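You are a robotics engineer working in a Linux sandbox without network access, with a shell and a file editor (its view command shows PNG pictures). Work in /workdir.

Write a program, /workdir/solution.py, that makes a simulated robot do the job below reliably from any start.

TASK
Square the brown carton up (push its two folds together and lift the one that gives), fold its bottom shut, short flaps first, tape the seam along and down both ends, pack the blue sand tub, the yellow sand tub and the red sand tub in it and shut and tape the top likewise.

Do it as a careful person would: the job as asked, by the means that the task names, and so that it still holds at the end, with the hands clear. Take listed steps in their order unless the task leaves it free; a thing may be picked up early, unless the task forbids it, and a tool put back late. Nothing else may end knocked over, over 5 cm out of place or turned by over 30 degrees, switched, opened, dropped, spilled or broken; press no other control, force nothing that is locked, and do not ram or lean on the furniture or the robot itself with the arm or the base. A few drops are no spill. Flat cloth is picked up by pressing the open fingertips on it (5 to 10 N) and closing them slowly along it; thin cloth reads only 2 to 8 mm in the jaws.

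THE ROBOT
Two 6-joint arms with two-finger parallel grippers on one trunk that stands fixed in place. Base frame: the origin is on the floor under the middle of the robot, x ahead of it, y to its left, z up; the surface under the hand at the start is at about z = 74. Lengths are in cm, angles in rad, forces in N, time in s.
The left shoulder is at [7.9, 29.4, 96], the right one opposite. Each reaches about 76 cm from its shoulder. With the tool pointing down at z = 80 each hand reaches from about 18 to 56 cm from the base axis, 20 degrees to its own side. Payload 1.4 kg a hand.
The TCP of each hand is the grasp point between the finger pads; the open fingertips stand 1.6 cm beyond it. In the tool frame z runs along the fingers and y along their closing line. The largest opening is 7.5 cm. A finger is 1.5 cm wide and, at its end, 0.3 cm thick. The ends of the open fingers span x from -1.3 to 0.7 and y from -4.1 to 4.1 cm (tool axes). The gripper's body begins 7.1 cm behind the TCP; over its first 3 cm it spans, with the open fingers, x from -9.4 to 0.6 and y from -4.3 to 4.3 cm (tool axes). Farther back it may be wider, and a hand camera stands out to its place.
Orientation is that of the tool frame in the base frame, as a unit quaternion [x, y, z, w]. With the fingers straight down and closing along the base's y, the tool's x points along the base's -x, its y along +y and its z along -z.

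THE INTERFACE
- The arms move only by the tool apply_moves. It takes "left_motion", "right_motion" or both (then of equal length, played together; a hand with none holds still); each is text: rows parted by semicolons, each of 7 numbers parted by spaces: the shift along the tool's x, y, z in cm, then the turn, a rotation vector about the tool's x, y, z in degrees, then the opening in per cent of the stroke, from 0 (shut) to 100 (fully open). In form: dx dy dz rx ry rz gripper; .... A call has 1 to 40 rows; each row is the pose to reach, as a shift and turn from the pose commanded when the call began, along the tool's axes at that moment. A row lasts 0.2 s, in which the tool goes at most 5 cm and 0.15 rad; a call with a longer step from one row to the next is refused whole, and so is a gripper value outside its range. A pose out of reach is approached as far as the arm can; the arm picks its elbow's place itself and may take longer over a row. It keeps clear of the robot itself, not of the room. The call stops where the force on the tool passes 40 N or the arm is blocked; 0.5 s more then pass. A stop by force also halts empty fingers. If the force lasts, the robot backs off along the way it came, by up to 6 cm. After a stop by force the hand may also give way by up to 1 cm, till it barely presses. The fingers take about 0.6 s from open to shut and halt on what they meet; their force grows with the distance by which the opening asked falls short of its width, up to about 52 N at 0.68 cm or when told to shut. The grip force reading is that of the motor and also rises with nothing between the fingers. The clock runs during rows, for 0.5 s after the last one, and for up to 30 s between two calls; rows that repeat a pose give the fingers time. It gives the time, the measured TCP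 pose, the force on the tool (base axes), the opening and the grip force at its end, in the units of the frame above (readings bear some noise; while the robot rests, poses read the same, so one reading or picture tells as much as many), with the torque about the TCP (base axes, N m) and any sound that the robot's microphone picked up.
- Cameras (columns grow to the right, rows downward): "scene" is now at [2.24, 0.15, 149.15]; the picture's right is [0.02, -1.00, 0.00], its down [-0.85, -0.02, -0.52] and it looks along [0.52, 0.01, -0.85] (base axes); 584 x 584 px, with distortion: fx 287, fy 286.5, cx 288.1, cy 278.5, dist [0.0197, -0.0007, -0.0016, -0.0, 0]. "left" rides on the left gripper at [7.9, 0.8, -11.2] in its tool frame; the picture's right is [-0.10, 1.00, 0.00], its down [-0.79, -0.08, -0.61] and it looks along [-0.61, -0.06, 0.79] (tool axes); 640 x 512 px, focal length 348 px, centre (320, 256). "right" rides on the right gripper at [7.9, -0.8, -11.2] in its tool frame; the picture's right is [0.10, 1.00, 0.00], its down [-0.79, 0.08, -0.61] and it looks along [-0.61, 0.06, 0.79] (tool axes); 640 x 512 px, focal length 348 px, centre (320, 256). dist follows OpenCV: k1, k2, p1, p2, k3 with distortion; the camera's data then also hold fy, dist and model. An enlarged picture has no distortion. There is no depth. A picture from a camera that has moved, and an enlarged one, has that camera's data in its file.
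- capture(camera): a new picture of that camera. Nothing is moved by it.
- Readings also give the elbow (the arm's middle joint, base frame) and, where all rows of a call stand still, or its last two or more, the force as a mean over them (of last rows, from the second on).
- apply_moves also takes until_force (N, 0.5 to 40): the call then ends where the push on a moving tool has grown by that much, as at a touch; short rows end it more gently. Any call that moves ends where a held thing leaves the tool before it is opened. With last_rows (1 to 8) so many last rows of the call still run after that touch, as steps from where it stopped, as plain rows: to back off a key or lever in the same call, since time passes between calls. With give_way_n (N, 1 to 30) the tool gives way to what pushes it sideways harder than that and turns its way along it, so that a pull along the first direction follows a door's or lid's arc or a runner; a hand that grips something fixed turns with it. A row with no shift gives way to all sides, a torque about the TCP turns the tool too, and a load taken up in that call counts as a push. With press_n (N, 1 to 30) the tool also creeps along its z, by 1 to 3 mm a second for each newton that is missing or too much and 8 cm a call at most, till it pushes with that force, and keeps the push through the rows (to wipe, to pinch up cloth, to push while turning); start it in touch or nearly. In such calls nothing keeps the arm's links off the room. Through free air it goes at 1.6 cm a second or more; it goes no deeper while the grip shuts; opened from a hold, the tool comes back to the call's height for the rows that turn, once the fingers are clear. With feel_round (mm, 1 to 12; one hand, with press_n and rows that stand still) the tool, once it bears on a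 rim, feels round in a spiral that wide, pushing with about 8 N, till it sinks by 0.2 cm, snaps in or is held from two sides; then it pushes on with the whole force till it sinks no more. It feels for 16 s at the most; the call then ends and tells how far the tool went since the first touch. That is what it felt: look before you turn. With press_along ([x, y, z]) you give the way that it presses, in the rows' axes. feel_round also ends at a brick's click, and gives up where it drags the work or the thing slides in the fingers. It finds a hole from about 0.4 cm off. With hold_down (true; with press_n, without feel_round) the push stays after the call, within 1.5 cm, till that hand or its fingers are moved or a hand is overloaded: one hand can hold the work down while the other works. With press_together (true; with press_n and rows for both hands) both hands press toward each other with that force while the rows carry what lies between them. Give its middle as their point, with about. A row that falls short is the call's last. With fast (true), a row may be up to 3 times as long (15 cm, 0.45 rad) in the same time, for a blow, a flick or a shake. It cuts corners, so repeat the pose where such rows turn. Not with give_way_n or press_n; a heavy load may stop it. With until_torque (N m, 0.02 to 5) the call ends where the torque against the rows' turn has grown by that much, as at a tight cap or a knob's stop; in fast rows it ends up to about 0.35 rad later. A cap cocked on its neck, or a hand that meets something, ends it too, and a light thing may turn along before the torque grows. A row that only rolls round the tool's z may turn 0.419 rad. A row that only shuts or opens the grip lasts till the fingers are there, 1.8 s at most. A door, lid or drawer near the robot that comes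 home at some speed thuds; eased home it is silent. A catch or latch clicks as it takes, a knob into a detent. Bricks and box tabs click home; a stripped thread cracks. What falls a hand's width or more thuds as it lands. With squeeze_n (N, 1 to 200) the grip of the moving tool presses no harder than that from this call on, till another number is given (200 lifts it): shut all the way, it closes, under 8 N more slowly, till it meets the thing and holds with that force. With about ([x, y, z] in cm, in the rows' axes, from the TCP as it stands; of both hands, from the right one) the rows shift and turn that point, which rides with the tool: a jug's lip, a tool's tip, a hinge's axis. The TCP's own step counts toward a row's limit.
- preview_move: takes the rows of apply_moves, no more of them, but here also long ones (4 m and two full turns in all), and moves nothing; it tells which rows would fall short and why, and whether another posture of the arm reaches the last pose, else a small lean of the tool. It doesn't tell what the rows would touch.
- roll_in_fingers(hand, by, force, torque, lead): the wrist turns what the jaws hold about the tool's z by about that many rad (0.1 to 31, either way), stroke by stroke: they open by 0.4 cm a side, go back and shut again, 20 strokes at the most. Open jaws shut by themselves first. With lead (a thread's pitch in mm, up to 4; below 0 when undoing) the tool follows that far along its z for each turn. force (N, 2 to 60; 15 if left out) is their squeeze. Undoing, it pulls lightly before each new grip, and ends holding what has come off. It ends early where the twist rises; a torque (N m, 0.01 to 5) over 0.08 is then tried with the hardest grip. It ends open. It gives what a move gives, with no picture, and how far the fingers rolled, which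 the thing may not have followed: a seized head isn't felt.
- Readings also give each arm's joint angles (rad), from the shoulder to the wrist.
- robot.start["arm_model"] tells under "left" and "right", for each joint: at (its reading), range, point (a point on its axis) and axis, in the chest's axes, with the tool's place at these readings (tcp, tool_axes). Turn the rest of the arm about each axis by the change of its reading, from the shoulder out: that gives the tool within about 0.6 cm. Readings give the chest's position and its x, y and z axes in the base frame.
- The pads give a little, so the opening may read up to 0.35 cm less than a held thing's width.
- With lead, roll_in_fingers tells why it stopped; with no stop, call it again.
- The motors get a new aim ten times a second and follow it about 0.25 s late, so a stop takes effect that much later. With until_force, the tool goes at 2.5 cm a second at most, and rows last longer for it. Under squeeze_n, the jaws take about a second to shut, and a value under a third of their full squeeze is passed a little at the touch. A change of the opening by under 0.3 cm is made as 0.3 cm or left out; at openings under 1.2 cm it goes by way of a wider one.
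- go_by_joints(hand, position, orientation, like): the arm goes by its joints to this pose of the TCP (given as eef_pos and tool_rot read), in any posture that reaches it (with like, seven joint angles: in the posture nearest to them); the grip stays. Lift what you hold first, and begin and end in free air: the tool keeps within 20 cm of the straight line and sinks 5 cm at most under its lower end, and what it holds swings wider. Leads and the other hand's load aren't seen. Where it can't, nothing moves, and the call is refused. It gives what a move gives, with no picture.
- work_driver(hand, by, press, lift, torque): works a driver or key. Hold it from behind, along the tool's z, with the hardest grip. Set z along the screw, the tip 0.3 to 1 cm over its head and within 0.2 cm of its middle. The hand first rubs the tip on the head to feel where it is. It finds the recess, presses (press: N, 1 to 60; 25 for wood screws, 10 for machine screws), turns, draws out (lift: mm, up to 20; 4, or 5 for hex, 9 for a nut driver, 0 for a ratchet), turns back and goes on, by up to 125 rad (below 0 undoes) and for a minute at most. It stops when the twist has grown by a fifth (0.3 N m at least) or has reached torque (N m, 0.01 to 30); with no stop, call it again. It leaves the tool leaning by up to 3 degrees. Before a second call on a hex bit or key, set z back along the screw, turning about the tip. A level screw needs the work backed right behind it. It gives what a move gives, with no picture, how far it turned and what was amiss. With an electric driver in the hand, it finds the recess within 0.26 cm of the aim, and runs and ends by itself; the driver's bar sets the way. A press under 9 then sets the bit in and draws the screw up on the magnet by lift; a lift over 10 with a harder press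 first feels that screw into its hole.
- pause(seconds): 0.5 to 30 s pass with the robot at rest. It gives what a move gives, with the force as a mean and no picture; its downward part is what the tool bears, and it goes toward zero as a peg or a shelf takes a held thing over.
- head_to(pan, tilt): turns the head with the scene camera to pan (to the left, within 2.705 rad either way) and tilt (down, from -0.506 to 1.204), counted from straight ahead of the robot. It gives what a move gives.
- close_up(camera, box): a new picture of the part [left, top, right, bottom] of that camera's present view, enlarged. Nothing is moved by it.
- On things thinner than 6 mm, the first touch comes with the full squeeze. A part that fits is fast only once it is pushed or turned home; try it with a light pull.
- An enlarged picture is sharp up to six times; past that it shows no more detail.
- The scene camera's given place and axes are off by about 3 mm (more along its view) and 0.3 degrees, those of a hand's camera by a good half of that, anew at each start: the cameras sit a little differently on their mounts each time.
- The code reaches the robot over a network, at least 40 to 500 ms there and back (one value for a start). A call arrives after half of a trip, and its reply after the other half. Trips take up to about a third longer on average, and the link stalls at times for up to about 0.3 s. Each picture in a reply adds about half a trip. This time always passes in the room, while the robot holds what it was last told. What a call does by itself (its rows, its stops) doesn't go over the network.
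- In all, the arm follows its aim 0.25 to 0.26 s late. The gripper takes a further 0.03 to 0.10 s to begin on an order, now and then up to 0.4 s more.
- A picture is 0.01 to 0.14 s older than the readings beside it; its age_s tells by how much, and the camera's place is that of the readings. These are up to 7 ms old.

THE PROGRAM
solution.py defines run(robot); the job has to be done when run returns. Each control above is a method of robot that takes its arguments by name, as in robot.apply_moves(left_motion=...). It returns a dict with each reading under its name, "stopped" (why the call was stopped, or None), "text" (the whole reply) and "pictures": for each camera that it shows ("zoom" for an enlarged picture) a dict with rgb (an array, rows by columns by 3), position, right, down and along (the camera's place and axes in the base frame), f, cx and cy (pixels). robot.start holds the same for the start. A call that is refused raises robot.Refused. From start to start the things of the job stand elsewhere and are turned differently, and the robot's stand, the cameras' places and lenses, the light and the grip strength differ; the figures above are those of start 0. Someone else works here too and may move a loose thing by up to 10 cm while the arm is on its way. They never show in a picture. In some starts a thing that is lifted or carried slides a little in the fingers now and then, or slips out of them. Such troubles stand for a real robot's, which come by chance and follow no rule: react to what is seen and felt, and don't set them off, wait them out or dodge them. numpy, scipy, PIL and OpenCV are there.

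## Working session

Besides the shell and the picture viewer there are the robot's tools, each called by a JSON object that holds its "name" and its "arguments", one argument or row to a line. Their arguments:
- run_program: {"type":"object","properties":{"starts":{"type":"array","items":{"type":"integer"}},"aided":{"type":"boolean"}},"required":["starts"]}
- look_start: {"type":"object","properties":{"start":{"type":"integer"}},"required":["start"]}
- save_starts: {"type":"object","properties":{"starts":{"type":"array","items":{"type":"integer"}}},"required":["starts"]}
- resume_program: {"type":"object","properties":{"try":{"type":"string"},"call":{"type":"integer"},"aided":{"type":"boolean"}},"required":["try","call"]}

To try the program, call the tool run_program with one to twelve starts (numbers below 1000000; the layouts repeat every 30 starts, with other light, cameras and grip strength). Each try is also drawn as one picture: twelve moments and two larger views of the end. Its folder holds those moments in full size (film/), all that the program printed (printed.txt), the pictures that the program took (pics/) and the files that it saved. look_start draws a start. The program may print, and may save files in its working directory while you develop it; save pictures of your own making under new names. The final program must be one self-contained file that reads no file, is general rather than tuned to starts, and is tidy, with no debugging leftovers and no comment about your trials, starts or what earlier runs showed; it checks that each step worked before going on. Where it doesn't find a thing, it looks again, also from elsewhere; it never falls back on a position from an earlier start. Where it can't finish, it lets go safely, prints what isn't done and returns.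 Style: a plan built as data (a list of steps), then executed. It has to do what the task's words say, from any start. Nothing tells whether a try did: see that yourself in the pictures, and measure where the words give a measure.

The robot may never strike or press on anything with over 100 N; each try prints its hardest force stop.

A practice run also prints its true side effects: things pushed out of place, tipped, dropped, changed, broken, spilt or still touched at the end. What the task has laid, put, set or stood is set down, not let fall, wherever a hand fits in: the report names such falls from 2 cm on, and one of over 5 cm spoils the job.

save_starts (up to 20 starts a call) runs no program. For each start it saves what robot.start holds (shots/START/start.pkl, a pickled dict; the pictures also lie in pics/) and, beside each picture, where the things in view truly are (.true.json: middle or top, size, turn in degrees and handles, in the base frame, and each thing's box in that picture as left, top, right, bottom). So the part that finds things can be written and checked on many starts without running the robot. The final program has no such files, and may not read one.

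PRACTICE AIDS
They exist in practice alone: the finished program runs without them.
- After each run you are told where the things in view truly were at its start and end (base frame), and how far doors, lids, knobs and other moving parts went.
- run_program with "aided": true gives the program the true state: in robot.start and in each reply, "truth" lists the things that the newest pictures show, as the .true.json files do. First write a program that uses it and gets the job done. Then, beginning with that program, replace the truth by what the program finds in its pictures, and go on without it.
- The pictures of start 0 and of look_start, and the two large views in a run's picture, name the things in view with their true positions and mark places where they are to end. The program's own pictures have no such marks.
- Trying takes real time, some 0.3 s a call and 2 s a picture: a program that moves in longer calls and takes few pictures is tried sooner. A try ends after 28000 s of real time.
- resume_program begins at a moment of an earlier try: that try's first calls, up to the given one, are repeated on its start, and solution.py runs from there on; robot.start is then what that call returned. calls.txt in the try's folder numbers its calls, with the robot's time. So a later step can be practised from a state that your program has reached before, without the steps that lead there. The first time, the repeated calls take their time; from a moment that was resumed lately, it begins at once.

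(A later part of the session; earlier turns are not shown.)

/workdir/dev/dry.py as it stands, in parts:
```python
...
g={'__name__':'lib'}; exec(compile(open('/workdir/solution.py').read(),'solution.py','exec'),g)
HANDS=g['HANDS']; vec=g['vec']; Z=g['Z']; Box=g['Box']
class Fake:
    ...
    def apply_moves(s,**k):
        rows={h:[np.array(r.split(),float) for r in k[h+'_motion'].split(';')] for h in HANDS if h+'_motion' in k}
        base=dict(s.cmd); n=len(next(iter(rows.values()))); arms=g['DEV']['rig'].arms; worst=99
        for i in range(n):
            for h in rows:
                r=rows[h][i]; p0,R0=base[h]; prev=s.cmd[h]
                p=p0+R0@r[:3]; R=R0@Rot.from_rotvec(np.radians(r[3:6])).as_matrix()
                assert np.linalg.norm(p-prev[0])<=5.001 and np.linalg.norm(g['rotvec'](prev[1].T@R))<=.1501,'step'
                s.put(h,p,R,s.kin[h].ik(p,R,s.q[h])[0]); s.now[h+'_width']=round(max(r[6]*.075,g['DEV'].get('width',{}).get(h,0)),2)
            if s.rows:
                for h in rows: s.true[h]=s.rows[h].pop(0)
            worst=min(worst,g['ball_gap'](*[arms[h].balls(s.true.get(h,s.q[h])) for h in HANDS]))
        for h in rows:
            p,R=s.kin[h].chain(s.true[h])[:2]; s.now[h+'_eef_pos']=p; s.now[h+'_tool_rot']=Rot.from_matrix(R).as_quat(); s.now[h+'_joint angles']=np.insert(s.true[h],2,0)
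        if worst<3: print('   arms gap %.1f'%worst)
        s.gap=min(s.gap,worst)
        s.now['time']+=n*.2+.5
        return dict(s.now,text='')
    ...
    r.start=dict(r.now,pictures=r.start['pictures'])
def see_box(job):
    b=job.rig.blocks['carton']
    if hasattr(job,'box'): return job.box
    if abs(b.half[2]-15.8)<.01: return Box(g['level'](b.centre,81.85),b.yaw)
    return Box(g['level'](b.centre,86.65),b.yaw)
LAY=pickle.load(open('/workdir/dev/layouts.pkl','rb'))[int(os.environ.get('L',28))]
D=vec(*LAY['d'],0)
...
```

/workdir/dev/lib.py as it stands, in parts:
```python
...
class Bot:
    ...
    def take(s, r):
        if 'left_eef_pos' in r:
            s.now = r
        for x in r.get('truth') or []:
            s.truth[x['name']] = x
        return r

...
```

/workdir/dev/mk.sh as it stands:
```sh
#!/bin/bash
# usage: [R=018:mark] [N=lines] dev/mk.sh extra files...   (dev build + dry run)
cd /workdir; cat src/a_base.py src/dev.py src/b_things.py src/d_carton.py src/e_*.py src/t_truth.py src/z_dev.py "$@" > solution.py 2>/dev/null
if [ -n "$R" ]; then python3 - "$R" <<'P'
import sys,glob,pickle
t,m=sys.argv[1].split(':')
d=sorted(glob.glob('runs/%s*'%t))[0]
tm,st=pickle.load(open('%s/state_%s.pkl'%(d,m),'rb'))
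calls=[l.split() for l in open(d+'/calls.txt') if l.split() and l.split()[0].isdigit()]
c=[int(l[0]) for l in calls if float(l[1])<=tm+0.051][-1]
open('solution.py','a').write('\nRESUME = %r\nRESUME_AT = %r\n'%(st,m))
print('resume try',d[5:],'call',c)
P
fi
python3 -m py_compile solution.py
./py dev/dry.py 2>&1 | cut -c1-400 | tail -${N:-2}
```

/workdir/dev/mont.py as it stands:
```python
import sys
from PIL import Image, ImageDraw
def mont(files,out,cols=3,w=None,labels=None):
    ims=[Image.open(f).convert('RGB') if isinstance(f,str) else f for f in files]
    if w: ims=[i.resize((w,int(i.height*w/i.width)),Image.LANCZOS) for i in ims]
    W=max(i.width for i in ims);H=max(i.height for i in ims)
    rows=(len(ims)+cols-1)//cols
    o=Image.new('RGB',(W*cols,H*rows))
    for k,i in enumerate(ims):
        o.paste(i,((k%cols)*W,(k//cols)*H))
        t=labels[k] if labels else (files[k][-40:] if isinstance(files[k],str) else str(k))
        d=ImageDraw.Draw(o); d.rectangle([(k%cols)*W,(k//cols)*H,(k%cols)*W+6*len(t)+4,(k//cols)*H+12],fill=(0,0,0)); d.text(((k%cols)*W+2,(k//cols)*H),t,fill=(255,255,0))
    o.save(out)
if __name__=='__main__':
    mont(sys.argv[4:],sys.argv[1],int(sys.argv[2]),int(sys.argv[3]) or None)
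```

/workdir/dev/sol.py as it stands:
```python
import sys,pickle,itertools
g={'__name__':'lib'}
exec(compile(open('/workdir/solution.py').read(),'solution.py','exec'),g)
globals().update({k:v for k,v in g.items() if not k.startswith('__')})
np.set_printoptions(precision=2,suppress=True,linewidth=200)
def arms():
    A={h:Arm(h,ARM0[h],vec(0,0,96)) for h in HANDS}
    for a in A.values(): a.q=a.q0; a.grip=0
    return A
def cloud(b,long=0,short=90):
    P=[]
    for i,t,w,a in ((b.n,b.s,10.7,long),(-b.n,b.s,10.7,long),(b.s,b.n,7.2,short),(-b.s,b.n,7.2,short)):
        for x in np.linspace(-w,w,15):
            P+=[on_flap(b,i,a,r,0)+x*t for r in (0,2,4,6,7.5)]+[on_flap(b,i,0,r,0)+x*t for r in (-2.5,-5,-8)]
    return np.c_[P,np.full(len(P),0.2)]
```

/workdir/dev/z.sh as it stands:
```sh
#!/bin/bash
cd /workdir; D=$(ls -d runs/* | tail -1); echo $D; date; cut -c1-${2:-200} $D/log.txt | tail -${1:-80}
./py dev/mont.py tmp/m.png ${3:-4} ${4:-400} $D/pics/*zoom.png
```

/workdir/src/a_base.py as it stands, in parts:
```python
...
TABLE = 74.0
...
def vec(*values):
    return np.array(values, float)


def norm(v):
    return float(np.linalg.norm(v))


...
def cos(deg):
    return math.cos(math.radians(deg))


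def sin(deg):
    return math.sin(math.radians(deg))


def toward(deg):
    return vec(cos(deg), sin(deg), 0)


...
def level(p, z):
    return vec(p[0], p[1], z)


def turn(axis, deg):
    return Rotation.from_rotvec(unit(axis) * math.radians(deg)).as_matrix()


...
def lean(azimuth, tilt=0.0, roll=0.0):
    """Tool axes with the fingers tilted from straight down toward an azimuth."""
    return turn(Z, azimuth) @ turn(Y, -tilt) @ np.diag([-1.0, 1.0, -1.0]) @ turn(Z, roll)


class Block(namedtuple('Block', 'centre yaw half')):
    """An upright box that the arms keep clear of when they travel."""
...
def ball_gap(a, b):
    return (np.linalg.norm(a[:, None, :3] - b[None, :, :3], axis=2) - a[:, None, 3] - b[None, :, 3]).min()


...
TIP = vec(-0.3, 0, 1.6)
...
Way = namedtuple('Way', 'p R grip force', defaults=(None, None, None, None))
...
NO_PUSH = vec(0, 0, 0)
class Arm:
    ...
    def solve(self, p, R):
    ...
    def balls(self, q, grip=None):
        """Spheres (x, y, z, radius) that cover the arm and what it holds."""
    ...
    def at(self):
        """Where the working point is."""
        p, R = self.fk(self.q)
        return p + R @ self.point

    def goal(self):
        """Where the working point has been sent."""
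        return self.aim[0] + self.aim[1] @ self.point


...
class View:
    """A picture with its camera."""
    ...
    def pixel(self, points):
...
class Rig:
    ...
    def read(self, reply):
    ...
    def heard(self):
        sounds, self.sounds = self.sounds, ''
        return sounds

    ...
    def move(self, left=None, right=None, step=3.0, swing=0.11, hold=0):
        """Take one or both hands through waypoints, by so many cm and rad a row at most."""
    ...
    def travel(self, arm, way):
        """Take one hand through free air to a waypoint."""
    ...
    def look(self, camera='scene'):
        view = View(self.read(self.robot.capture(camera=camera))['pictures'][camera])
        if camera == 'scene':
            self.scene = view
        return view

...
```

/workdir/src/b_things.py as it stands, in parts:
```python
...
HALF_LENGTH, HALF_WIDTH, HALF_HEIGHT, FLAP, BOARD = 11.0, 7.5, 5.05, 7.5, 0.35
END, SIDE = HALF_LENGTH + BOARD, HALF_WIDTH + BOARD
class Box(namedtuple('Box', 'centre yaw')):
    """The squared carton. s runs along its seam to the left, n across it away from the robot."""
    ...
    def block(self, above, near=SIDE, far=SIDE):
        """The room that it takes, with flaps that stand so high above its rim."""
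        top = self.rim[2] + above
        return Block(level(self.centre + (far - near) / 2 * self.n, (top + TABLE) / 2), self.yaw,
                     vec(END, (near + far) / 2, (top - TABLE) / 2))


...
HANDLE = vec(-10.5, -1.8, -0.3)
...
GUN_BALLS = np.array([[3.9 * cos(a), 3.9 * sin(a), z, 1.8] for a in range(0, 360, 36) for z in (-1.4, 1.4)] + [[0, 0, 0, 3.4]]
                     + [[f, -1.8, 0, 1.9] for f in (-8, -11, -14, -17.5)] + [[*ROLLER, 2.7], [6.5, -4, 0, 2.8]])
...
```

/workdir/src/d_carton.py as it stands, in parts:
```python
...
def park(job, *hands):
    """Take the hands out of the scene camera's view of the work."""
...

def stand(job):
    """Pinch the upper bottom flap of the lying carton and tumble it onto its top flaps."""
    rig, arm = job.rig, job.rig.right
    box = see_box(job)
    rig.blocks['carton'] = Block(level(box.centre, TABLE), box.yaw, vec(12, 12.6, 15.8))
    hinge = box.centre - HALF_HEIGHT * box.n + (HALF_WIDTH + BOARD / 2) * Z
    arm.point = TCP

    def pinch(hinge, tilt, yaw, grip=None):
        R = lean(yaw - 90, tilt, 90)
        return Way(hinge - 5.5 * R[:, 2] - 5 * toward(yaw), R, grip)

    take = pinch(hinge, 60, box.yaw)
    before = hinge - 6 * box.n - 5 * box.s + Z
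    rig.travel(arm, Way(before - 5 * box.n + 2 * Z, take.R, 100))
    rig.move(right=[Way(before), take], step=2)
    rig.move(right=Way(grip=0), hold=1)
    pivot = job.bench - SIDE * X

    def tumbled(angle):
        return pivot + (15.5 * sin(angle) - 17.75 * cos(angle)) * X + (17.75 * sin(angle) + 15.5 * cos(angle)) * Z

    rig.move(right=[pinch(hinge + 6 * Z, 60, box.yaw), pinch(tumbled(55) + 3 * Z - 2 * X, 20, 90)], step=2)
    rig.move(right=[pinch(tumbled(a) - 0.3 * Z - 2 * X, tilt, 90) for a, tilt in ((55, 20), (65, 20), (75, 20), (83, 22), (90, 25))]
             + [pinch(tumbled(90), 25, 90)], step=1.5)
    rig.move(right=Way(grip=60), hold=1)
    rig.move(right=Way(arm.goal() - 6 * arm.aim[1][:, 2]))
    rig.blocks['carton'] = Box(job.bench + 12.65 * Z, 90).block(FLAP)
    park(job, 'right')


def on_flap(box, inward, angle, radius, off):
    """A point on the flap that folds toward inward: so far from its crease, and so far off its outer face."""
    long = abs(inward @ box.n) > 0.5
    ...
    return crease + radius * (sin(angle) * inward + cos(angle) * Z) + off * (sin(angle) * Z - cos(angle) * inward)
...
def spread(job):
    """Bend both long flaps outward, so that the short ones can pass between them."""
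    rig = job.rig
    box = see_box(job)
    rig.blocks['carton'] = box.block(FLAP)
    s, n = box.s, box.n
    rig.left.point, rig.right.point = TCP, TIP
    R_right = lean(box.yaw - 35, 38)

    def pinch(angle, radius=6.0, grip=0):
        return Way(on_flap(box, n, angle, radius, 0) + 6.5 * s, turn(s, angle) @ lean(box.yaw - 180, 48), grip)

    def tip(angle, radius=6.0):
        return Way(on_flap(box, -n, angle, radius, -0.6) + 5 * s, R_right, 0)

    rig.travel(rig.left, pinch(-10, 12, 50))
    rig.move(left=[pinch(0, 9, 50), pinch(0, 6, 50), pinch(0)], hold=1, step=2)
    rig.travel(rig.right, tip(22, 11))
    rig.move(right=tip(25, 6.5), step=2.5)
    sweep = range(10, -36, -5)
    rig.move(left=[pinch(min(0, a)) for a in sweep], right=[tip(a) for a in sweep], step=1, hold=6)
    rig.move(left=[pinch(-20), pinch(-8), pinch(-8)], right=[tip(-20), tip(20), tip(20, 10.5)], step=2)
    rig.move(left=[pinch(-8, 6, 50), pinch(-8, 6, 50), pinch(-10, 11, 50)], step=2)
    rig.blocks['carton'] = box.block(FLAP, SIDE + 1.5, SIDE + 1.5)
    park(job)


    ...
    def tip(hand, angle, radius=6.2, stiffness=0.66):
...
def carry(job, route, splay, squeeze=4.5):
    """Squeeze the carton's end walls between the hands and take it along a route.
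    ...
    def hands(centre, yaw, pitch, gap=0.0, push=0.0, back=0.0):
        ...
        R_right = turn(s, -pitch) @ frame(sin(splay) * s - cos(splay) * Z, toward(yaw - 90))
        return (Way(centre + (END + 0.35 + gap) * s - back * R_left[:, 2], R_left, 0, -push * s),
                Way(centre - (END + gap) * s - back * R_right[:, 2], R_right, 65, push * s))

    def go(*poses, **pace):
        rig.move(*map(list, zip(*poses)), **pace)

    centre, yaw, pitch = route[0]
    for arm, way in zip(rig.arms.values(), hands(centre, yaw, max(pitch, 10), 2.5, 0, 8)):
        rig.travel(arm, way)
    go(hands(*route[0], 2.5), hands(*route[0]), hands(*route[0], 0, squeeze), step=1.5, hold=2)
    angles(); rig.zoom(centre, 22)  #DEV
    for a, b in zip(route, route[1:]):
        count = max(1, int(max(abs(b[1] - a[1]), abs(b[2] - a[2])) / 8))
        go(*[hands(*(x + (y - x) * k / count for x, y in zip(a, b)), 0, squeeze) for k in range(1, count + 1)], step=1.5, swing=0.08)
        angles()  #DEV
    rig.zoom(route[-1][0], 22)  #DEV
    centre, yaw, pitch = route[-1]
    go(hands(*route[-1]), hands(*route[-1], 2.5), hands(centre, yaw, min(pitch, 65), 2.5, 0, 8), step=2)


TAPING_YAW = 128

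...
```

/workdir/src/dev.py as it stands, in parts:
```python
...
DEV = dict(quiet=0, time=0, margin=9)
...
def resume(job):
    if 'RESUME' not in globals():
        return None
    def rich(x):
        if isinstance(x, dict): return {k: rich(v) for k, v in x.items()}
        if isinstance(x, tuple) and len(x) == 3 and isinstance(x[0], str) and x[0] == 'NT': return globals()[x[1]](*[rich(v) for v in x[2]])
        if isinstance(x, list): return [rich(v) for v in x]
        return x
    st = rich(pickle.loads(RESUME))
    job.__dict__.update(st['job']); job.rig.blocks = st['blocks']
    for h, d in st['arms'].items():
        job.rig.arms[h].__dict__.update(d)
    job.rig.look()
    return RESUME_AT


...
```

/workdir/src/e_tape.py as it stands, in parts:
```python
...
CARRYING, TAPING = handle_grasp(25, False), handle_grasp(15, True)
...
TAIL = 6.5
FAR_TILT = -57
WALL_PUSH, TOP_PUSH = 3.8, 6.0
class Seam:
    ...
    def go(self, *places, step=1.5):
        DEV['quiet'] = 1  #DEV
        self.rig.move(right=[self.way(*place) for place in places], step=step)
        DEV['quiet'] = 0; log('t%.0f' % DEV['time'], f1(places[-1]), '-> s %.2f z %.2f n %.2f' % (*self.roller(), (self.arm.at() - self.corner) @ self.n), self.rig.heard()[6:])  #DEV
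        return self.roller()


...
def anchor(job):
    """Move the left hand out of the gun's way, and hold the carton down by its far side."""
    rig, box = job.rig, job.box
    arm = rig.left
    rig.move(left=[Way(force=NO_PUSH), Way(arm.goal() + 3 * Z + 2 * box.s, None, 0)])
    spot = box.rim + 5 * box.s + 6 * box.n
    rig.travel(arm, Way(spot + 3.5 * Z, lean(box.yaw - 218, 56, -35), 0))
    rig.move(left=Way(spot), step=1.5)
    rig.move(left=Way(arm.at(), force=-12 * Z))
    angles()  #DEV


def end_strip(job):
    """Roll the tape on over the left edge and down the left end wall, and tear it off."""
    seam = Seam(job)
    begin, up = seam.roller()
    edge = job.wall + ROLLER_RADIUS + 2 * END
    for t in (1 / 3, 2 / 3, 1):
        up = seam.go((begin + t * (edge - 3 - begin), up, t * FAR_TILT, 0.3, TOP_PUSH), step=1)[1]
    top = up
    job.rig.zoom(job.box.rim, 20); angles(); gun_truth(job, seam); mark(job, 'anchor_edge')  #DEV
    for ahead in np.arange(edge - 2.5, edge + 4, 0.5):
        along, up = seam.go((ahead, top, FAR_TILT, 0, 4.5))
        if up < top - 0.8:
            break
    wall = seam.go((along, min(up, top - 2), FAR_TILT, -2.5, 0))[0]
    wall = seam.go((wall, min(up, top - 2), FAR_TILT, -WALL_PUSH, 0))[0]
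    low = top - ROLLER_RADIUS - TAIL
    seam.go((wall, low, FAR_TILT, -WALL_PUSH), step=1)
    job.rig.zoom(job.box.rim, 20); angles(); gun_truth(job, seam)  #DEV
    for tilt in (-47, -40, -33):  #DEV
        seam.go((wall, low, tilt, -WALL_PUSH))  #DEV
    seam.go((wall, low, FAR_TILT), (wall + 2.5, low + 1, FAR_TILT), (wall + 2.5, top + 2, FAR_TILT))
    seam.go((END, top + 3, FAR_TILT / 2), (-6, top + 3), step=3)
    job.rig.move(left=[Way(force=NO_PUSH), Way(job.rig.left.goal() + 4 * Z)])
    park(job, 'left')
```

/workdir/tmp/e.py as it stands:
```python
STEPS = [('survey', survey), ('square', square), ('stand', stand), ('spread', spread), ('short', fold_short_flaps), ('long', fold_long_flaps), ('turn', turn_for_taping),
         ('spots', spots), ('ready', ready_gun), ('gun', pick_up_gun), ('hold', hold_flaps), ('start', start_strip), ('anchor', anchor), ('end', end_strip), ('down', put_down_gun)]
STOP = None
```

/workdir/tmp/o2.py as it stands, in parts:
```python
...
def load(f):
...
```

```bash
cd /workdir && python3 - <<'E'
s=open('src/e_tape.py').read()
s=s.replace("spot = box.rim + 5 * box.s + 6 * box.n","spot = box.rim + 6.5 * box.s + 6.2 * box.n").replace("lean(box.yaw - 218, 56, -35)","lean(box.yaw - 221, 68, -35)").replace("FAR_TILT = -57","FAR_TILT = -55")
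s=s.replace("""    seam.go((END, top + 3, FAR_TILT / 2), (-6, top + 3), step=3)
    job.rig.move(left=[Way(force=NO_PUSH), Way(job.rig.left.goal() + 4 * Z)])
    park(job, 'left')""","""    job.rig.move(left=[Way(force=NO_PUSH), Way(job.rig.left.goal() + 3 * Z + 3 * seam.n)])
    park(job, 'left')""")
open('src/e_tape.py','w').write(s)
s=open('src/d_carton.py').read()
s=s.replace("TAPING_YAW = 128","TAPING_YAW = 131")
open('src/d_carton.py','w').write(s)
s=open('src/dev.py').read()
s=s.replace("    job.rig.look()\n    return RESUME_AT","    if len(job.rig.right.held) > 5: job.rig.right.held = np.c_[(GUN_BALLS[:, :3] - HANDLE) @ TAPING, GUN_BALLS[:, 3]]\n    job.rig.look()\n    return RESUME_AT")
open('src/dev.py','w').write(s)
E
R=042:start N=60 dev/mk.sh tmp/e.py
```

```text
resume try 042_start28 call 113
== anchor
t2 l (44.6 -15.4 95.3) e(0.0 0.0 -0.0) w0.0 
t5 l (49.5 -11.5 95.2) e(0.0 0.0 0.0) w0.0 
t6 l (49.5 -11.5 91.7) e(0.0 0.0 0.0) w0.0 
t8 l (49.5 -11.5 91.7) e(0.0 0.0 0.0) F(0.0 0.0 -12.0) w0.0 
   margin 0.59 
== end
t9 (12.7 1.2 -18.3 0.3 6.0) -> s 12.66 z 1.20 n 0.01 
t11 (16.7 1.2 -36.7 0.3 6.0) -> s 16.74 z 1.20 n 0.01 
t12 (20.8 1.2 -55.0 0.3 6.0) -> s 20.81 z 1.20 n 0.01 
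   margin 0.74 
t13 (21.3 1.2 -55.0 0.0 4.5) -> s 21.31 z 1.20 n 0.01 
t14 (21.8 1.2 -55.0 0.0 4.5) -> s 21.81 z 1.20 n 0.01 
t14 (22.3 1.2 -55.0 0.0 4.5) -> s 22.31 z 1.20 n 0.01 
t15 (22.8 1.2 -55.0 0.0 4.5) -> s 22.81 z 1.20 n 0.01 
t16 (23.3 1.2 -55.0 0.0 4.5) -> s 23.90 z -1.50 n 0.01 
t17 (23.9 -1.5 -55.0 -2.5 0.0) -> s 23.90 z -1.50 n 0.01 
t18 (23.9 -1.5 -55.0 -3.8 0.0) -> s 23.90 z -1.50 n 0.01 
t19 (23.9 -6.5 -55.0 -3.8) -> s 23.90 z -6.50 n 0.01 
t20 (23.9 -6.5 -47.0 -3.8) -> s 23.90 z -6.50 n 0.01 
t21 (23.9 -6.5 -40.0 -3.8) -> s 23.90 z -6.50 n 0.01 
t22 (23.9 -6.5 -33.0 -3.8) -> s 23.90 z -6.50 n 0.01 
t25 (26.4 3.2 -55.0) -> s 26.40 z 3.20 n 0.01 
t27 l (51.8 -9.7 94.7) e(0.0 0.0 0.0) w0.0 
t33 l (22.0 42.0 97.0) e(0.0 0.0 -0.0) w0.0 
   margin 0.49 
== down
t42 r (55.0 -42.0 108.1) e(0.0 0.0 -0.0) w0.0 
t45 r (48.0 -53.9 80.6) e(0.0 0.0 -0.0) w0.0 
t47 r (48.0 -53.9 76.9) e(0.0 0.0 -0.0) w0.0 
t47 r (48.0 -53.9 76.6) e(0.0 0.0 -0.0) w0.0 
t48 r (48.0 -53.9 76.6) e(0.0 0.0 -0.0) w5.2 
t50 r (46.8 -55.3 83.4) e(0.0 0.0 -0.0) w5.2 
t54 r (20.0 -50.0 97.0) e(0.0 0.0 -0.0) w5.2 
   margin 0.38 
DRY OK arms gap 3.2 time 54 cpu 0.7
```

```bash
cd /workdir && grep -n MARK runs/042_start28/log.txt; sed -n '1,3p;108,120p' runs/042_start28/calls.txt | cut -c1-120; tail -2 runs/042_start28/calls.txt | cut -c1-120
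```

```text
3:MARK spots 342.1
15:MARK ready 365.1
23:MARK gun 376.1
30:MARK hold 387.5
45:MARK start 409.5
52:MARK anchor 419.0
59:MARK anchor_edge 424.4
94:MARK end 463.7
102:MARK down 480.7
1 0.2 s capture
2 3.5 s apply_moves
3 9.6 s apply_moves
108 402.6 s apply_moves
109 403.6 s apply_moves
110 404.5 s apply_moves
111 405.5 s apply_moves
112 407.3 s apply_moves
113 409.5 s apply_moves
114 409.8 s close_up
115 412.5 s apply_moves
116 415.4 s apply_moves
117 416.8 s apply_moves
118 419.0 s apply_moves
119 420.8 s apply_moves
120 422.6 s apply_moves
153 481.0 s capture
154 481.4 s close_up
```

{"name": "resume_program", "arguments": {
  "try": "042_start28",
  "call": 113,
  "aided": true
}}

```text
start 28: the program ran to its end; ended at 475 s after 33 calls; force stops 0; side effects: none; picture: runs/043_start28/film.png
truly, at the start (base frame, cm): brown carton middle [51.5, -16.0, 74.2], turned -90.0 degrees; blue sand tub middle [49.5, 13.7, 76.5], turned -109.0 degrees; brown carton inside top [47.0, -16.0, 81.8], turned -90.0 degrees; yellow sand tub middle [52.3, 4.3, 76.5], turned -71.0 degrees; red sand tub middle [58.5, 12.0, 76.5], turned -102.0 degrees; brown carton left bottom flap middle [43.0, -12.5, 74.8], turned to 0.0 degrees (shut 90.0, open 0.0); brown carton front bottom flap middle [42.6, -16.0, 74.2], turned to 0.0 degrees (shut 90.0, open 0.0); brown carton back bottom flap middle [42.6, -31.0, 75.1], turned to 0.0 degrees (shut 90.0, open 0.0); brown carton left wall middle [51.5, -12.5, 74.8], turned to 2.0 degrees (shut 90.0, open 0.0); brown carton back wall middle [51.5, -31.0, 75.1], turned to 178.0 degrees (shut 90.0, open 0.0); brown carton left top flap middle [60.0, -12.5, 74.8], turned to 0.0 degrees (shut 90.0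, open 0.0); brown carton front top flap middle [60.4, -16.0, 74.2], turned to 0.0 degrees (shut 90.0, open 0.0); folded yellow t-shirt middle [51.8, 35.8, 77.1], turned -89.0 degrees; folded yellow t-shirt middle [52.9, 35.1, 75.0], turned -91.0 degrees; brown carton back top flap middle [60.4, -31.0, 75.1], turned to 0.0 degrees (shut 90.0, open 0.0); order tray middle [53.5, 9.0, 74.6], turned -90.0 degrees
truly, at the end (base frame, cm): brown carton middle [43.6, -25.6, 86.6], turned -48.0 degrees; blue sand tub middle [49.5, 13.7, 76.5], turned -109.0 degrees; brown carton inside top [49.3, -20.4, 91.1], turned -48.0 degrees; yellow sand tub middle [52.3, 4.3, 76.5], turned -71.0 degrees; red sand tub middle [58.5, 12.0, 76.5], turned -102.0 degrees; folded yellow t-shirt middle [51.8, 35.8, 77.1], turned -89.0 degrees; brown carton front bottom flap middle [46.5, -23.0, 91.7], turned to 90.3 degrees (shut 90.0, open 0.0); red tape gun middle [51.1, -47.5, 76.9], turned 52.0 degrees; folded yellow t-shirt middle [52.9, 35.1, 75.0], turned -91.0 degrees; brown carton front top flap middle [43.7, -25.6, 77.8], turned to 1.1 degrees (shut 90.0, open 0.0); brown carton right bottom flap middle [54.4, -25.9, 91.3], turned to 90.8 degrees (shut 90.0, open 0.0); brown carton left bottom flap middle [44.4, -15.1, 91.3], turned to 90.0 degrees (shut 90.0, open 0.0); brown carton right wall middle [57.0, -28.8, 86.6], turned to 88.9 degrees (shut 90.0, open 0.0); brown carton left wall middle [41.9, -12.3, 86.6], turned to 88.9 degrees (shut 90.0, open 0.0)
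truly, parts that move: brown carton left bottom flap turns from 90 (shut) to 0 (open) degrees: 0 at the start, 0 to 90.1 on the way, 90 at the end; brown carton front bottom flap turns from 90 (shut) to 0 (open) degrees: 0 at the start, 0 to 90.4 on the way, 90.3 at the end; brown carton back bottom flap turns from 90 (shut) to 0 (open) degrees: 0 at the start, 0 to 90.3 on the way, 90.3 at the end; brown carton left wall turns from 90 (shut) to 0 (open) degrees: 2 at the start, 2 to 88.9 on the way, 88.9 at the end; brown carton back wall turns from 90 (shut) to 0 (open) degrees: 178 at the start, 91.1 to 178 on the way, 91.1 at the end; brown carton left top flap turns from 90 (shut) to 0 (open) degrees: 0 at the start, 0 to 0 on the way, -0 at the end; brown carton front top flap turns from 90 (shut) to 0 (open) degrees: 0 at the start, 0 to 1.3 on the way, 1.1 at the end; brown carton back top flap turns from 90 (shut) to 0 (open) degrees: 0 at the start, 0 to 1.4 on the way, 1.3 at the end
```

```bash
cd /workdir && dev/z.sh 60 200 3 500
```

```text
runs/043_start28
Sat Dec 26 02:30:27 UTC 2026
== anchor
t412 l (44.6 -15.4 95.3) e(0.2 0.0 -0.2) w0.0 
t415 l (49.5 -11.5 95.2) e(0.1 0.0 0.3) w0.0 
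t416 l (49.5 -11.5 91.7) e(0.2 -0.2 1.1) w0.0 
t419 l (49.7 -11.7 92.8) e(-0.1 0.0 -0.6) F(0.0 0.0 -12.0) w0.0 
   ANG Bbf=90 Btf=1 Bw=91 fbf=90 ftf=1 lbf=90 ltf=-0 lw=89 rbf=91 rtf=-0 rw=89 [42.6, -25.2, 86.6] -51.0 90
MARK anchor 418.7
== end
t420 (12.3 0.6 -18.3 0.3 6.0) -> s 12.37 z 0.38 n -0.24  ripheard: rip
t422 (16.6 0.4 -36.7 0.3 6.0) -> s 16.36 z 0.17 n -0.28  rip
t424 (20.8 0.2 -55.0 0.3 6.0) -> s 20.62 z -0.05 n -0.03  rip
   ANG Bbf=90 Btf=1 Bw=91 fbf=90 ftf=1 lbf=90 ltf=-0 lw=89 rbf=91 rtf=-0 rw=89 [42.6, -25.2, 86.6] -51.0 90
   GUN true-model s 0.2 n 0.5 z 0.7 -50.0 90
MARK anchor_edge 424.2
t426 (21.3 -0.0 -55.0 0.0 4.5) -> s 20.89 z -0.01 n -0.07  rip
t427 (21.8 -0.0 -55.0 0.0 4.5) -> s 21.33 z -0.02 n -0.14 
t428 (22.3 -0.0 -55.0 0.0 4.5) -> s 21.78 z -0.00 n -0.14 
t429 (22.8 -0.0 -55.0 0.0 4.5) -> s 22.27 z -0.00 n -0.20 
t430 (23.3 -0.0 -55.0 0.0 4.5) -> s 24.00 z -1.24 n -0.04 
t431 (24.0 -2.0 -55.0 -2.5 0.0) -> s 23.60 z -1.69 n -0.28 
t432 (23.6 -2.0 -55.0 -3.8 0.0) -> s 23.48 z -1.84 n -0.18  rip
t434 (23.5 -7.7 -55.0 -3.8) -> s 23.56 z -7.40 n 0.30  rip
   ANG Bbf=90 Btf=1 Bw=91 fbf=90 ftf=1 lbf=90 ltf=-0 lw=89 rbf=91 rtf=-0 rw=89 [42.6, -25.2, 86.6] -51.0 90
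   GUN true-model s 0.6 n 0.5 z 0.5 -48.0 91
t436 (23.5 -7.7 -47.0 -3.8) -> s 23.68 z -7.49 n 0.47 
t437 (23.5 -7.7 -40.0 -3.8) -> s 23.24 z -7.33 n 0.18  snap
t439 (23.5 -7.7 -33.0 -3.8) -> s 23.63 z -6.29 n 1.28 
t442 (26.0 2.0 -55.0) -> s 25.32 z 1.31 n -0.66 
t445 l (52.0 -9.9 95.8) e(-0.1 -0.0 0.2) w0.0 
t451 l (22.0 42.0 97.0) e(0.1 -0.0 -0.1) w0.0 
MARK end 450.8
== down
t460 r (54.7 -43.9 107.4) e(0.0 0.1 0.5) w2.2 
t463 r (48.0 -53.9 80.6) e(0.1 0.3 0.3) w2.2 
t465 r (48.0 -53.9 76.9) e(0.3 -0.1 0.5) w2.2 
t466 r (48.0 -53.9 76.6) e(0.2 -0.1 0.4) w2.2 
t468 r (48.0 -53.9 76.6) e(0.1 -0.1 0.4) w5.3 
t469 r (46.8 -55.3 83.4) e(-0.1 0.1 -0.0) w5.3 
t474 r (20.0 -50.0 97.0) e(-0.0 0.0 -0.2) w5.3 
MARK down 473.8
   ANG Bbf=90 Btf=1 Bw=91 fbf=90 ftf=1 lbf=90 ltf=-0 lw=89 rbf=91 rtf=-0 rw=89 [43.6, -25.6, 86.6] -48.0 90
```

View /workdir/tmp/m.png

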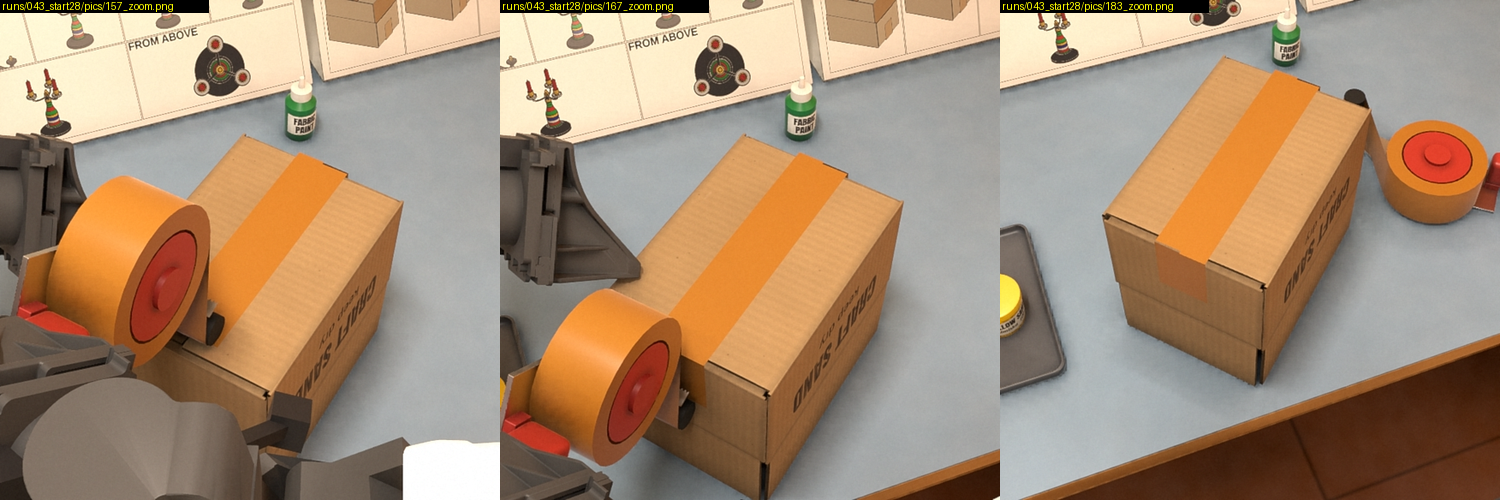

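```bash
cd /workdir && cat > tmp/v.py <<'E'
from sol import *
import cv2,json
from PIL import Image
im=np.array(Image.open('runs/043_start28/pics/183_zoom.png').convert('RGB'))
j=json.load(open('runs/043_start28/pics/183_zoom.json')); j=j.get('camera',j)
v=View(dict(j,rgb=im,f=j.get('f',j.get('fx'))))
s=toward(132); n=toward(42); C=vec(43.6,-25.6,86.65)-7.675*n*0+0
# front wall is at -n or +n?
C=(vec(57.0,-28.8,86.6)+vec(41.9,-12.3,86.6))/2
a,b=np.meshgrid(np.linspace(10,-10,500),np.linspace(8,-14,550))
P=C+END*s+a[...,None]*n+b[...,None]*Z
px=v.pixel(P).astype(np.float32)
o=cv2.remap(im,px[...,0],px[...,1],cv2.INTER_CUBIC)
for z in range(8,-14,-1):
    cv2.putText(o,str(z),(2,int((8-z)*25)+4),0,.4,(255,255,255)); cv2.line(o,(25,(8-z)*25),(40,(8-z)*25),(255,255,255))
Image.fromarray(o).save('tmp/m.png')
E
./py tmp/v.py
```

```text
(no output)
```

View /workdir/tmp/m.png

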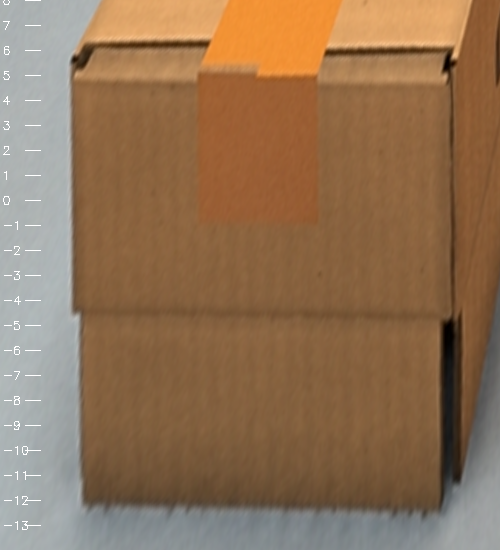

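```bash
cd /workdir
python3 - <<'E'
s=open('src/e_tape.py').read()
a=s.index("    for tilt in (-47, -40, -33):  #DEV"); b=s.index("    job.rig.move(left=[Way(force=NO_PUSH), Way(job.rig.left.goal() + 3 * Z + 3 * seam.n)])")
s=s[:a]+"""    job.rig.heard()
    for tilt in (-46, -41, -38, -35):
        seam.go((wall, low, tilt, -WALL_PUSH))
        if 'snap' in job.rig.heard():
            break
    seam.go((wall, low, FAR_TILT), (wall + 3, low + 1, FAR_TILT), (wall + 3, top + 2, FAR_TILT))
"""+s[b:]
s=s.replace("job.rig.move(left=[Way(force=NO_PUSH), Way(job.rig.left.goal() + 3 * Z + 3 * seam.n)])","job.rig.move(left=[Way(force=NO_PUSH), Way(job.rig.left.goal() + 2 * Z), Way(job.rig.left.goal() + 3 * Z + 3 * seam.n)])")
s=s.replace("(self.arm.at() - self.corner) @ self.n), self.rig.heard()[6:])","(self.arm.at() - self.corner) @ self.n), self.rig.sounds[-30:].replace('heard: ', ''))")
open('src/e_tape.py','w').write(s)
s=open('src/d_carton.py').read()
s=s.replace('''def stand(job):
    """Pinch the upper bottom flap of the lying carton and tumble it onto its top flaps."""''','''def stand(job, foot):
    """Pinch the upper flap of the lying carton and tumble it onto its far end, which juts out by foot."""''')
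s=s.replace('''    pivot = job.bench - SIDE * X

    def tumbled(angle):
        return pivot + (15.5 * sin(angle) - 17.75 * cos(angle)) * X + (17.75 * sin(angle) + 15.5 * cos(angle)) * Z
''','''    pivot = job.bench - SIDE * X

    def tumbled(angle):
        return pivot + turn(Y, angle) @ vec(-2 * HALF_HEIGHT - foot, 0, HALF_WIDTH + SIDE + BOARD / 2)
''')
s=s.replace("Box(job.bench + 12.65 * Z, 90).block(FLAP)","Box(job.bench + (HALF_HEIGHT + foot) * Z, 90).block(FLAP)")
s+='''

def lay_down(job):
    """Tip the taped carton over onto a long wall, with its open top toward the robot."""
    box = see_box(job)
    job.rig.blocks['carton'] = box.block(0.5)
    goal = job.flat.centre + SIDE * Z
    high = level(goal, box.centre[2] + 3.5)
    carry(job, [(box.centre, box.yaw, 80), (box.centre + 2 * Z, box.yaw, 80), ((box.centre + 3.5 * Z + high) / 2, 105, 65),
                (high, 90, 35), (high - 2 * Z, 90, 10), (goal + 2 * Z, 90, -5), (goal, 90, -5)], splay=20)
    job.rig.blocks['carton'] = Block(level(goal, TABLE), 90, vec(12, 12.6, 15.8))
    park(job)
'''
open('src/d_carton.py','w').write(s)
open('tmp/e.py','w').write('''from functools import partial
STEPS = [('survey', survey), ('square', square), ('stand', partial(stand, foot=FLAP + 0.15)), ('spread', spread), ('short', fold_short_flaps), ('long', fold_long_flaps), ('turn', turn_for_taping),
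         ('spots', spots), ('ready', ready_gun), ('gun', pick_up_gun), ('hold', hold_flaps), ('start', start_strip), ('anchor', anchor), ('end', end_strip), ('down', put_down_gun),
         ('lay', lay_down), ('upright', partial(stand, foot=BOARD)), ('spread2', spread)]
STOP = None
''')
s=open('dev/dry.py').read()
a=s.index("def see_box(job):"); b=s.index("LAY=")
s=s[:a]+'''def see_box(job):
    b=job.rig.blocks['carton']
    if abs(b.half[2]-15.8)<.01: return Box(g['level'](b.centre,81.85),b.yaw)
    if abs(b.half[2]-.25*0-(17.95/2))<.01: g['DEV']['up']=1
    return Box(g['level'](b.centre,79.4 if g['DEV'].get('up') or getattr(job,'up',0) else 86.65),b.yaw)
'''+s[b:]
open('dev/dry.py','w').write(s)
E
R=043:down N=60 dev/mk.sh tmp/e.py
```

```text
resume try 043_start28 call 144
== lay
t7 l (35.6 -5.6 92.3) e(0.0 0.0 0.0) w0.0 
t12 r (53.3 -38.1 88.0) e(0.0 0.0 -0.0) w4.9 
t15 l (41.4 -11.3 86.7) e(0.0 0.0 0.0) F(2.8 -3.5 0.0) w0.0 r (55.8 -29.4 86.7) e(0.0 0.0 -0.0) F(-2.8 3.5 0.0) w4.9 
t16 l (41.4 -11.3 88.7) e(0.0 0.0 0.0) F(2.8 -3.5 0.0) w0.0 r (55.8 -29.4 88.7) e(0.0 0.0 -0.0) F(-2.8 3.5 0.0) w4.9 
t18 l (47.3 -7.8 90.2) e(0.0 0.0 0.0) F(1.2 -4.3 0.0) w0.0 r (53.3 -30.1 90.2) e(0.0 0.0 -0.0) F(-1.2 4.3 0.0) w4.9 
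t21 l (52.0 -6.0 90.2) e(0.0 0.0 0.0) F(-0.0 -4.5 0.0) w0.0 r (52.0 -29.1 90.2) e(0.0 0.0 -0.0) F(0.0 4.5 0.0) w4.9 
t22 l (52.0 -6.0 88.2) e(0.0 0.0 0.0) F(-0.0 -4.5 0.0) w0.0 r (52.0 -29.1 88.2) e(0.0 0.0 -0.0) F(0.0 4.5 0.0) w4.9 
t24 l (52.0 -6.0 83.8) e(0.0 0.0 0.0) F(-0.0 -4.5 0.0) w0.0 r (52.0 -29.1 83.8) e(0.0 0.0 -0.0) F(0.0 4.5 0.0) w4.9 
t24 l (52.0 -6.0 81.8) e(0.0 0.0 0.0) F(-0.0 -4.5 0.0) w0.0 r (52.0 -29.1 81.8) e(0.0 0.0 -0.0) F(0.0 4.5 0.0) w4.9 
UNREACHABLE right [ 52.7 -34.3  89.3] [-0.32  1.18  0.38  1.54  1.24  1.3 ] -0.202
TROUBLE the right hand cannot reach its place [('lay_down', 761), ('carry', 738), ('go', 725), ('move', 294), ('commands', 310)]
DRY FAIL Trouble('the right hand cannot reach its place') [('run', 1053), ('lay_down', 761), ('carry', 738), ('go', 725), ('move', 294), ('commands', 310)]
```

```bash
cd /workdir && python3 - <<'E'
s=open('src/d_carton.py').read()
s=s.replace("hands(centre, yaw, min(pitch, 65), 2.5, 0, 8)","hands(centre, yaw, np.clip(pitch, 15, 65), 2.5, 0, 8)").replace("hands(centre, yaw, max(pitch, 10), 2.5, 0, 8)","hands(centre, yaw, np.clip(pitch, 15, 65), 2.5, 0, 8)")
s=s.replace("goal = job.flat.centre + SIDE * Z","goal = job.bench + 2 * X + SIDE * Z")
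open('src/d_carton.py','w').write(s)
E
R=043:down N=60 dev/mk.sh tmp/e.py
```

```text
resume try 043_start28 call 144
== lay
t7 l (35.6 -5.6 92.3) e(0.0 0.0 0.0) w0.0 
t12 r (53.7 -37.7 89.8) e(0.0 0.0 -0.0) w4.9 
t15 l (41.4 -11.3 86.7) e(0.0 0.0 0.0) F(2.8 -3.5 0.0) w0.0 r (55.8 -29.4 86.7) e(0.0 0.0 -0.0) F(-2.8 3.5 0.0) w4.9 
t16 l (41.4 -11.3 88.7) e(0.0 0.0 0.0) F(2.8 -3.5 0.0) w0.0 r (55.8 -29.4 88.7) e(0.0 0.0 -0.0) F(-2.8 3.5 0.0) w4.9 
t18 l (45.3 -9.2 90.2) e(0.0 0.0 0.0) F(1.2 -4.3 0.0) w0.0 r (51.3 -31.5 90.2) e(0.0 0.0 -0.0) F(-1.2 4.3 0.0) w4.9 
t20 l (48.0 -8.8 90.2) e(0.0 0.0 0.0) F(-0.0 -4.5 0.0) w0.0 r (48.0 -31.8 90.2) e(0.0 0.0 -0.0) F(0.0 4.5 0.0) w4.9 
t22 l (48.0 -8.8 88.2) e(0.0 0.0 0.0) F(-0.0 -4.5 0.0) w0.0 r (48.0 -31.8 88.2) e(0.0 0.0 -0.0) F(0.0 4.5 0.0) w4.9 
t23 l (48.0 -8.8 83.8) e(0.0 0.0 0.0) F(-0.0 -4.5 0.0) w0.0 r (48.0 -31.8 83.8) e(0.0 0.0 -0.0) F(0.0 4.5 0.0) w4.9 
t24 l (48.0 -8.8 81.8) e(0.0 0.0 0.0) F(-0.0 -4.5 0.0) w0.0 r (48.0 -31.8 81.8) e(0.0 0.0 -0.0) F(0.0 4.5 0.0) w4.9 
t26 l (47.0 -0.7 87.5) e(0.0 0.0 0.0) w0.0 r (46.1 -37.1 89.1) e(0.0 0.0 -0.0) w4.9 
t31 l (22.0 42.0 97.0) e(0.0 0.0 0.0) w0.0 
t34 r (20.0 -50.0 97.0) e(0.0 0.0 0.0) w4.9 
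   margin 0.16 
== upright
t39 r (31.9 -25.5 92.5) e(0.0 0.0 0.0) w7.5 
t40 r (38.2 -25.5 92.3) e(0.0 0.0 0.0) w7.5 
t41 r (38.2 -25.5 92.3) e(0.0 0.0 0.0) w0.0 
t44 r (41.0 -25.5 99.6) e(0.0 0.0 -0.0) w0.0 
t47 r (51.4 -25.5 89.4) e(0.0 0.0 0.0) w0.0 
t48 r (51.4 -25.5 89.4) e(0.0 0.0 0.0) w4.5 
t49 r (48.8 -25.5 94.9) e(0.0 0.0 -0.0) w4.5 
t53 r (20.0 -50.0 97.0) e(0.0 0.0 -0.0) w4.5 
   margin 0.02 ('r', [0.01, -0.8, 3.03, -0.19, 1.56, 1.63], '(33.6 -25.5 91.9)')
== spread2
t60 l (36.2 -14.0 96.3) e(0.0 0.0 0.0) w3.8 
t62 l (38.3 -14.0 90.5) e(0.0 0.0 0.0) w0.0 
   arms gap 1.2
t68 r (49.0 -15.5 94.4) e(0.0 0.0 -0.0) w0.0 
   arms gap 1.4
t68 r (50.4 -15.5 90.1) e(0.0 0.0 -0.0) w0.0 
   arms gap 2.5
t72 l (34.9 -14.0 89.4) e(0.0 0.0 -0.0) w0.0 r (56.6 -15.5 89.7) e(0.0 0.0 -0.0) w0.0 
t75 l (37.5 -14.0 90.4) e(0.0 0.0 0.0) w0.0 r (49.5 -15.5 94.1) e(0.0 0.0 -0.0) w0.0 
t76 l (36.4 -14.0 95.3) e(0.0 0.0 0.0) w3.8 
t83 l (22.0 42.0 97.0) e(0.0 0.0 -0.0) w3.8 
t89 r (20.0 -50.0 97.0) e(0.0 0.0 -0.0) w0.0 
   margin 0.38 
DRY OK arms gap 1.2 time 89 cpu 1.1
```

```bash
cd /workdir && python3 - <<'E'
s=open('src/d_carton.py').read()
s=s.replace("goal = job.bench + 2 * X + SIDE * Z","goal = vec(max(51, job.bench[0] + 1), job.bench[1], TABLE + SIDE)")
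s=s.replace("rig.travel(arm, Way(before - 5 * box.n + 2 * Z, take.R, 100))","rig.travel(arm, Way(before - 3.5 * box.n + 3 * Z, take.R, 100))")
open('src/d_carton.py','w').write(s)
s=open('dev/dry.py').read()
s=s.replace("""            worst=min(worst,g['ball_gap'](*[arms[h].balls(s.true.get(h,s.q[h])) for h in HANDS]))
""","""            a,b=[arms[h].balls(s.true.get(h,s.q[h])) for h in HANDS]
            Dm=np.linalg.norm(a[:,None,:3]-b[None,:,:3],axis=2)-a[:,None,3]-b[None,:,3]
            if Dm.min()<worst: worst=Dm.min(); pair=tuple(int(t) for t in np.unravel_index(Dm.argmin(),Dm.shape))
""").replace("print('   arms gap %.1f'%worst)","print('   arms gap %.1f'%worst,'%d/%d'%pair)")
open('dev/dry.py','w').write(s)
E
R=043:down N=60 dev/mk.sh tmp/e.py | grep -v '^t'; cat dev/corners.awk
```

```text
resume try 043_start28 call 144
== lay
   margin 0.16 
== upright
   margin 0.14 
== spread2
   arms gap 1.2 7/2
   arms gap 1.4 7/9
   arms gap 2.5 7/9
   margin 0.38 
DRY OK arms gap 1.2 time 90 cpu 1.1
/^==/{n=$2;g=99;next}
/arms gap/&&!/DRY/{if($3<g)g=$3;next}
/margin/{printf "%s %s%s, ",n,$2,(g<99?"/"g:"");next}
{print}
```

```bash
cd /workdir && cat > tmp/s.py <<'E'
from sol import *
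A=arms(); L,Rr=A['left'],A['right']
CASES=[Box(vec(*c,z),90) for c in ((46,-20.5),(50,-21),(46,-23.3),(46,-16.1)) for z in (86.65,79.4)]
def left(b,ds,tilt):
    out=[];m=9
    for ang,r,gr in ((-10,12,50),(0,6,0),(-35,6,0)):
        R=turn(b.s,ang)@lean(-90,tilt); q,mm=L.solve(on_flap(b,b.n,ang,r,0)+ds*b.s,R); m=min(m,mm); out.append(L.balls(q,gr))
    return m,out[1]
def right(b,ds,az,tilt,roll):
    out=[];m=9;R=lean(az,tilt,roll);gc=9
    for ang,r in ((20,11),(22,6.5),(0,6),(-35,6)):
        q,mm=Rr.solve(on_flap(b,-b.n,ang,r,-.6)+ds*b.s-R@TIP,R); m=min(m,mm); out.append(Rr.balls(q,0))
        if mm<.1: return m,None,0
        gc=min(gc,ball_gap(out[-1][[2,5,*range(6,34)]],cloud(b,min(ang,5),0)))
    return m,np.vstack(out),gc
for lt in (48,55):
  LL=[left(b,6.5,lt) for b in CASES]; print('left',lt,min(x[0] for x in LL))
  res=[]
  for ds,az,tilt,roll in itertools.product((4,5),(55,70,85),(38,46,54),(-40,-20,0,20,40)):
    rr=[]
    for b in CASES:
        rr.append(right(b,ds,az,tilt,roll))
        if rr[-1][0]<.1: break
    else: res.append((round(min(ball_gap(l[1],r[1]) for l,r in zip(LL,rr)),1),ds,az,tilt,roll,round(min(r[0] for r in rr),2),round(min(r[2] for r in rr),1)))
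  for r in [x for x in sorted(res,reverse=True) if x[-1]>0][:10]+[x for x in res if x[1:5]==(5,55,38,0)]: print('  ',*r)
E
./py tmp/s.py
```

```text
left 48 0.7166709987283011
   5.0 5 70 54 20 0.41 0.3
   4.2 4 55 46 40 0.58 1.1
   3.6 4 55 46 20 0.61 0.1
   3.4 5 55 46 40 0.6 1.2
   2.7 4 55 46 0 0.67 0.7
   2.6 4 55 38 0 0.32 2.5
   2.2 5 55 54 0 0.83 0.5
   2.1 5 55 46 0 0.68 1.1
   2.0 5 55 38 0 0.33 2.8
   2.0 4 70 46 -40 0.31 1.2
   2.0 5 55 38 0 0.33 2.8
left 55 0.8275554115131198
   6.2 5 70 54 20 0.41 0.3
   5.5 4 55 46 40 0.58 1.1
   4.9 4 55 46 20 0.61 0.1
   4.6 5 55 46 40 0.6 1.2
   3.6 4 55 46 0 0.67 0.7
   3.5 4 55 38 0 0.32 2.5
   3.2 5 55 54 0 0.83 0.5
   3.2 4 70 46 -40 0.31 1.2
   2.9 5 55 46 0 0.68 1.1
   2.9 5 55 38 0 0.33 2.8
   2.9 5 55 38 0 0.33 2.8
```

```bash
cd /workdir && python3 - <<'E'
s=open('src/d_carton.py').read()
s=s.replace("turn(s, angle) @ lean(box.yaw - 180, 48)","turn(s, angle) @ lean(box.yaw - 180, 55)").replace("on_flap(box, -n, angle, radius, -0.6) + 5 * s","on_flap(box, -n, angle, radius, -0.6) + 4.5 * s").replace("tip(22, 11))","tip(20, 11))").replace("tip(25, 6.5)","tip(22, 6.5)")
open('src/d_carton.py','w').write(s)
E
R=043:down N=60 dev/mk.sh tmp/e.py | grep -v '^t'
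```

```text
resume try 043_start28 call 144
== lay
   margin 0.16 
== upright
   margin 0.14 
== spread2
   arms gap 2.7 7/2
   margin 0.38 
DRY OK arms gap 2.7 time 89 cpu 1.1
```

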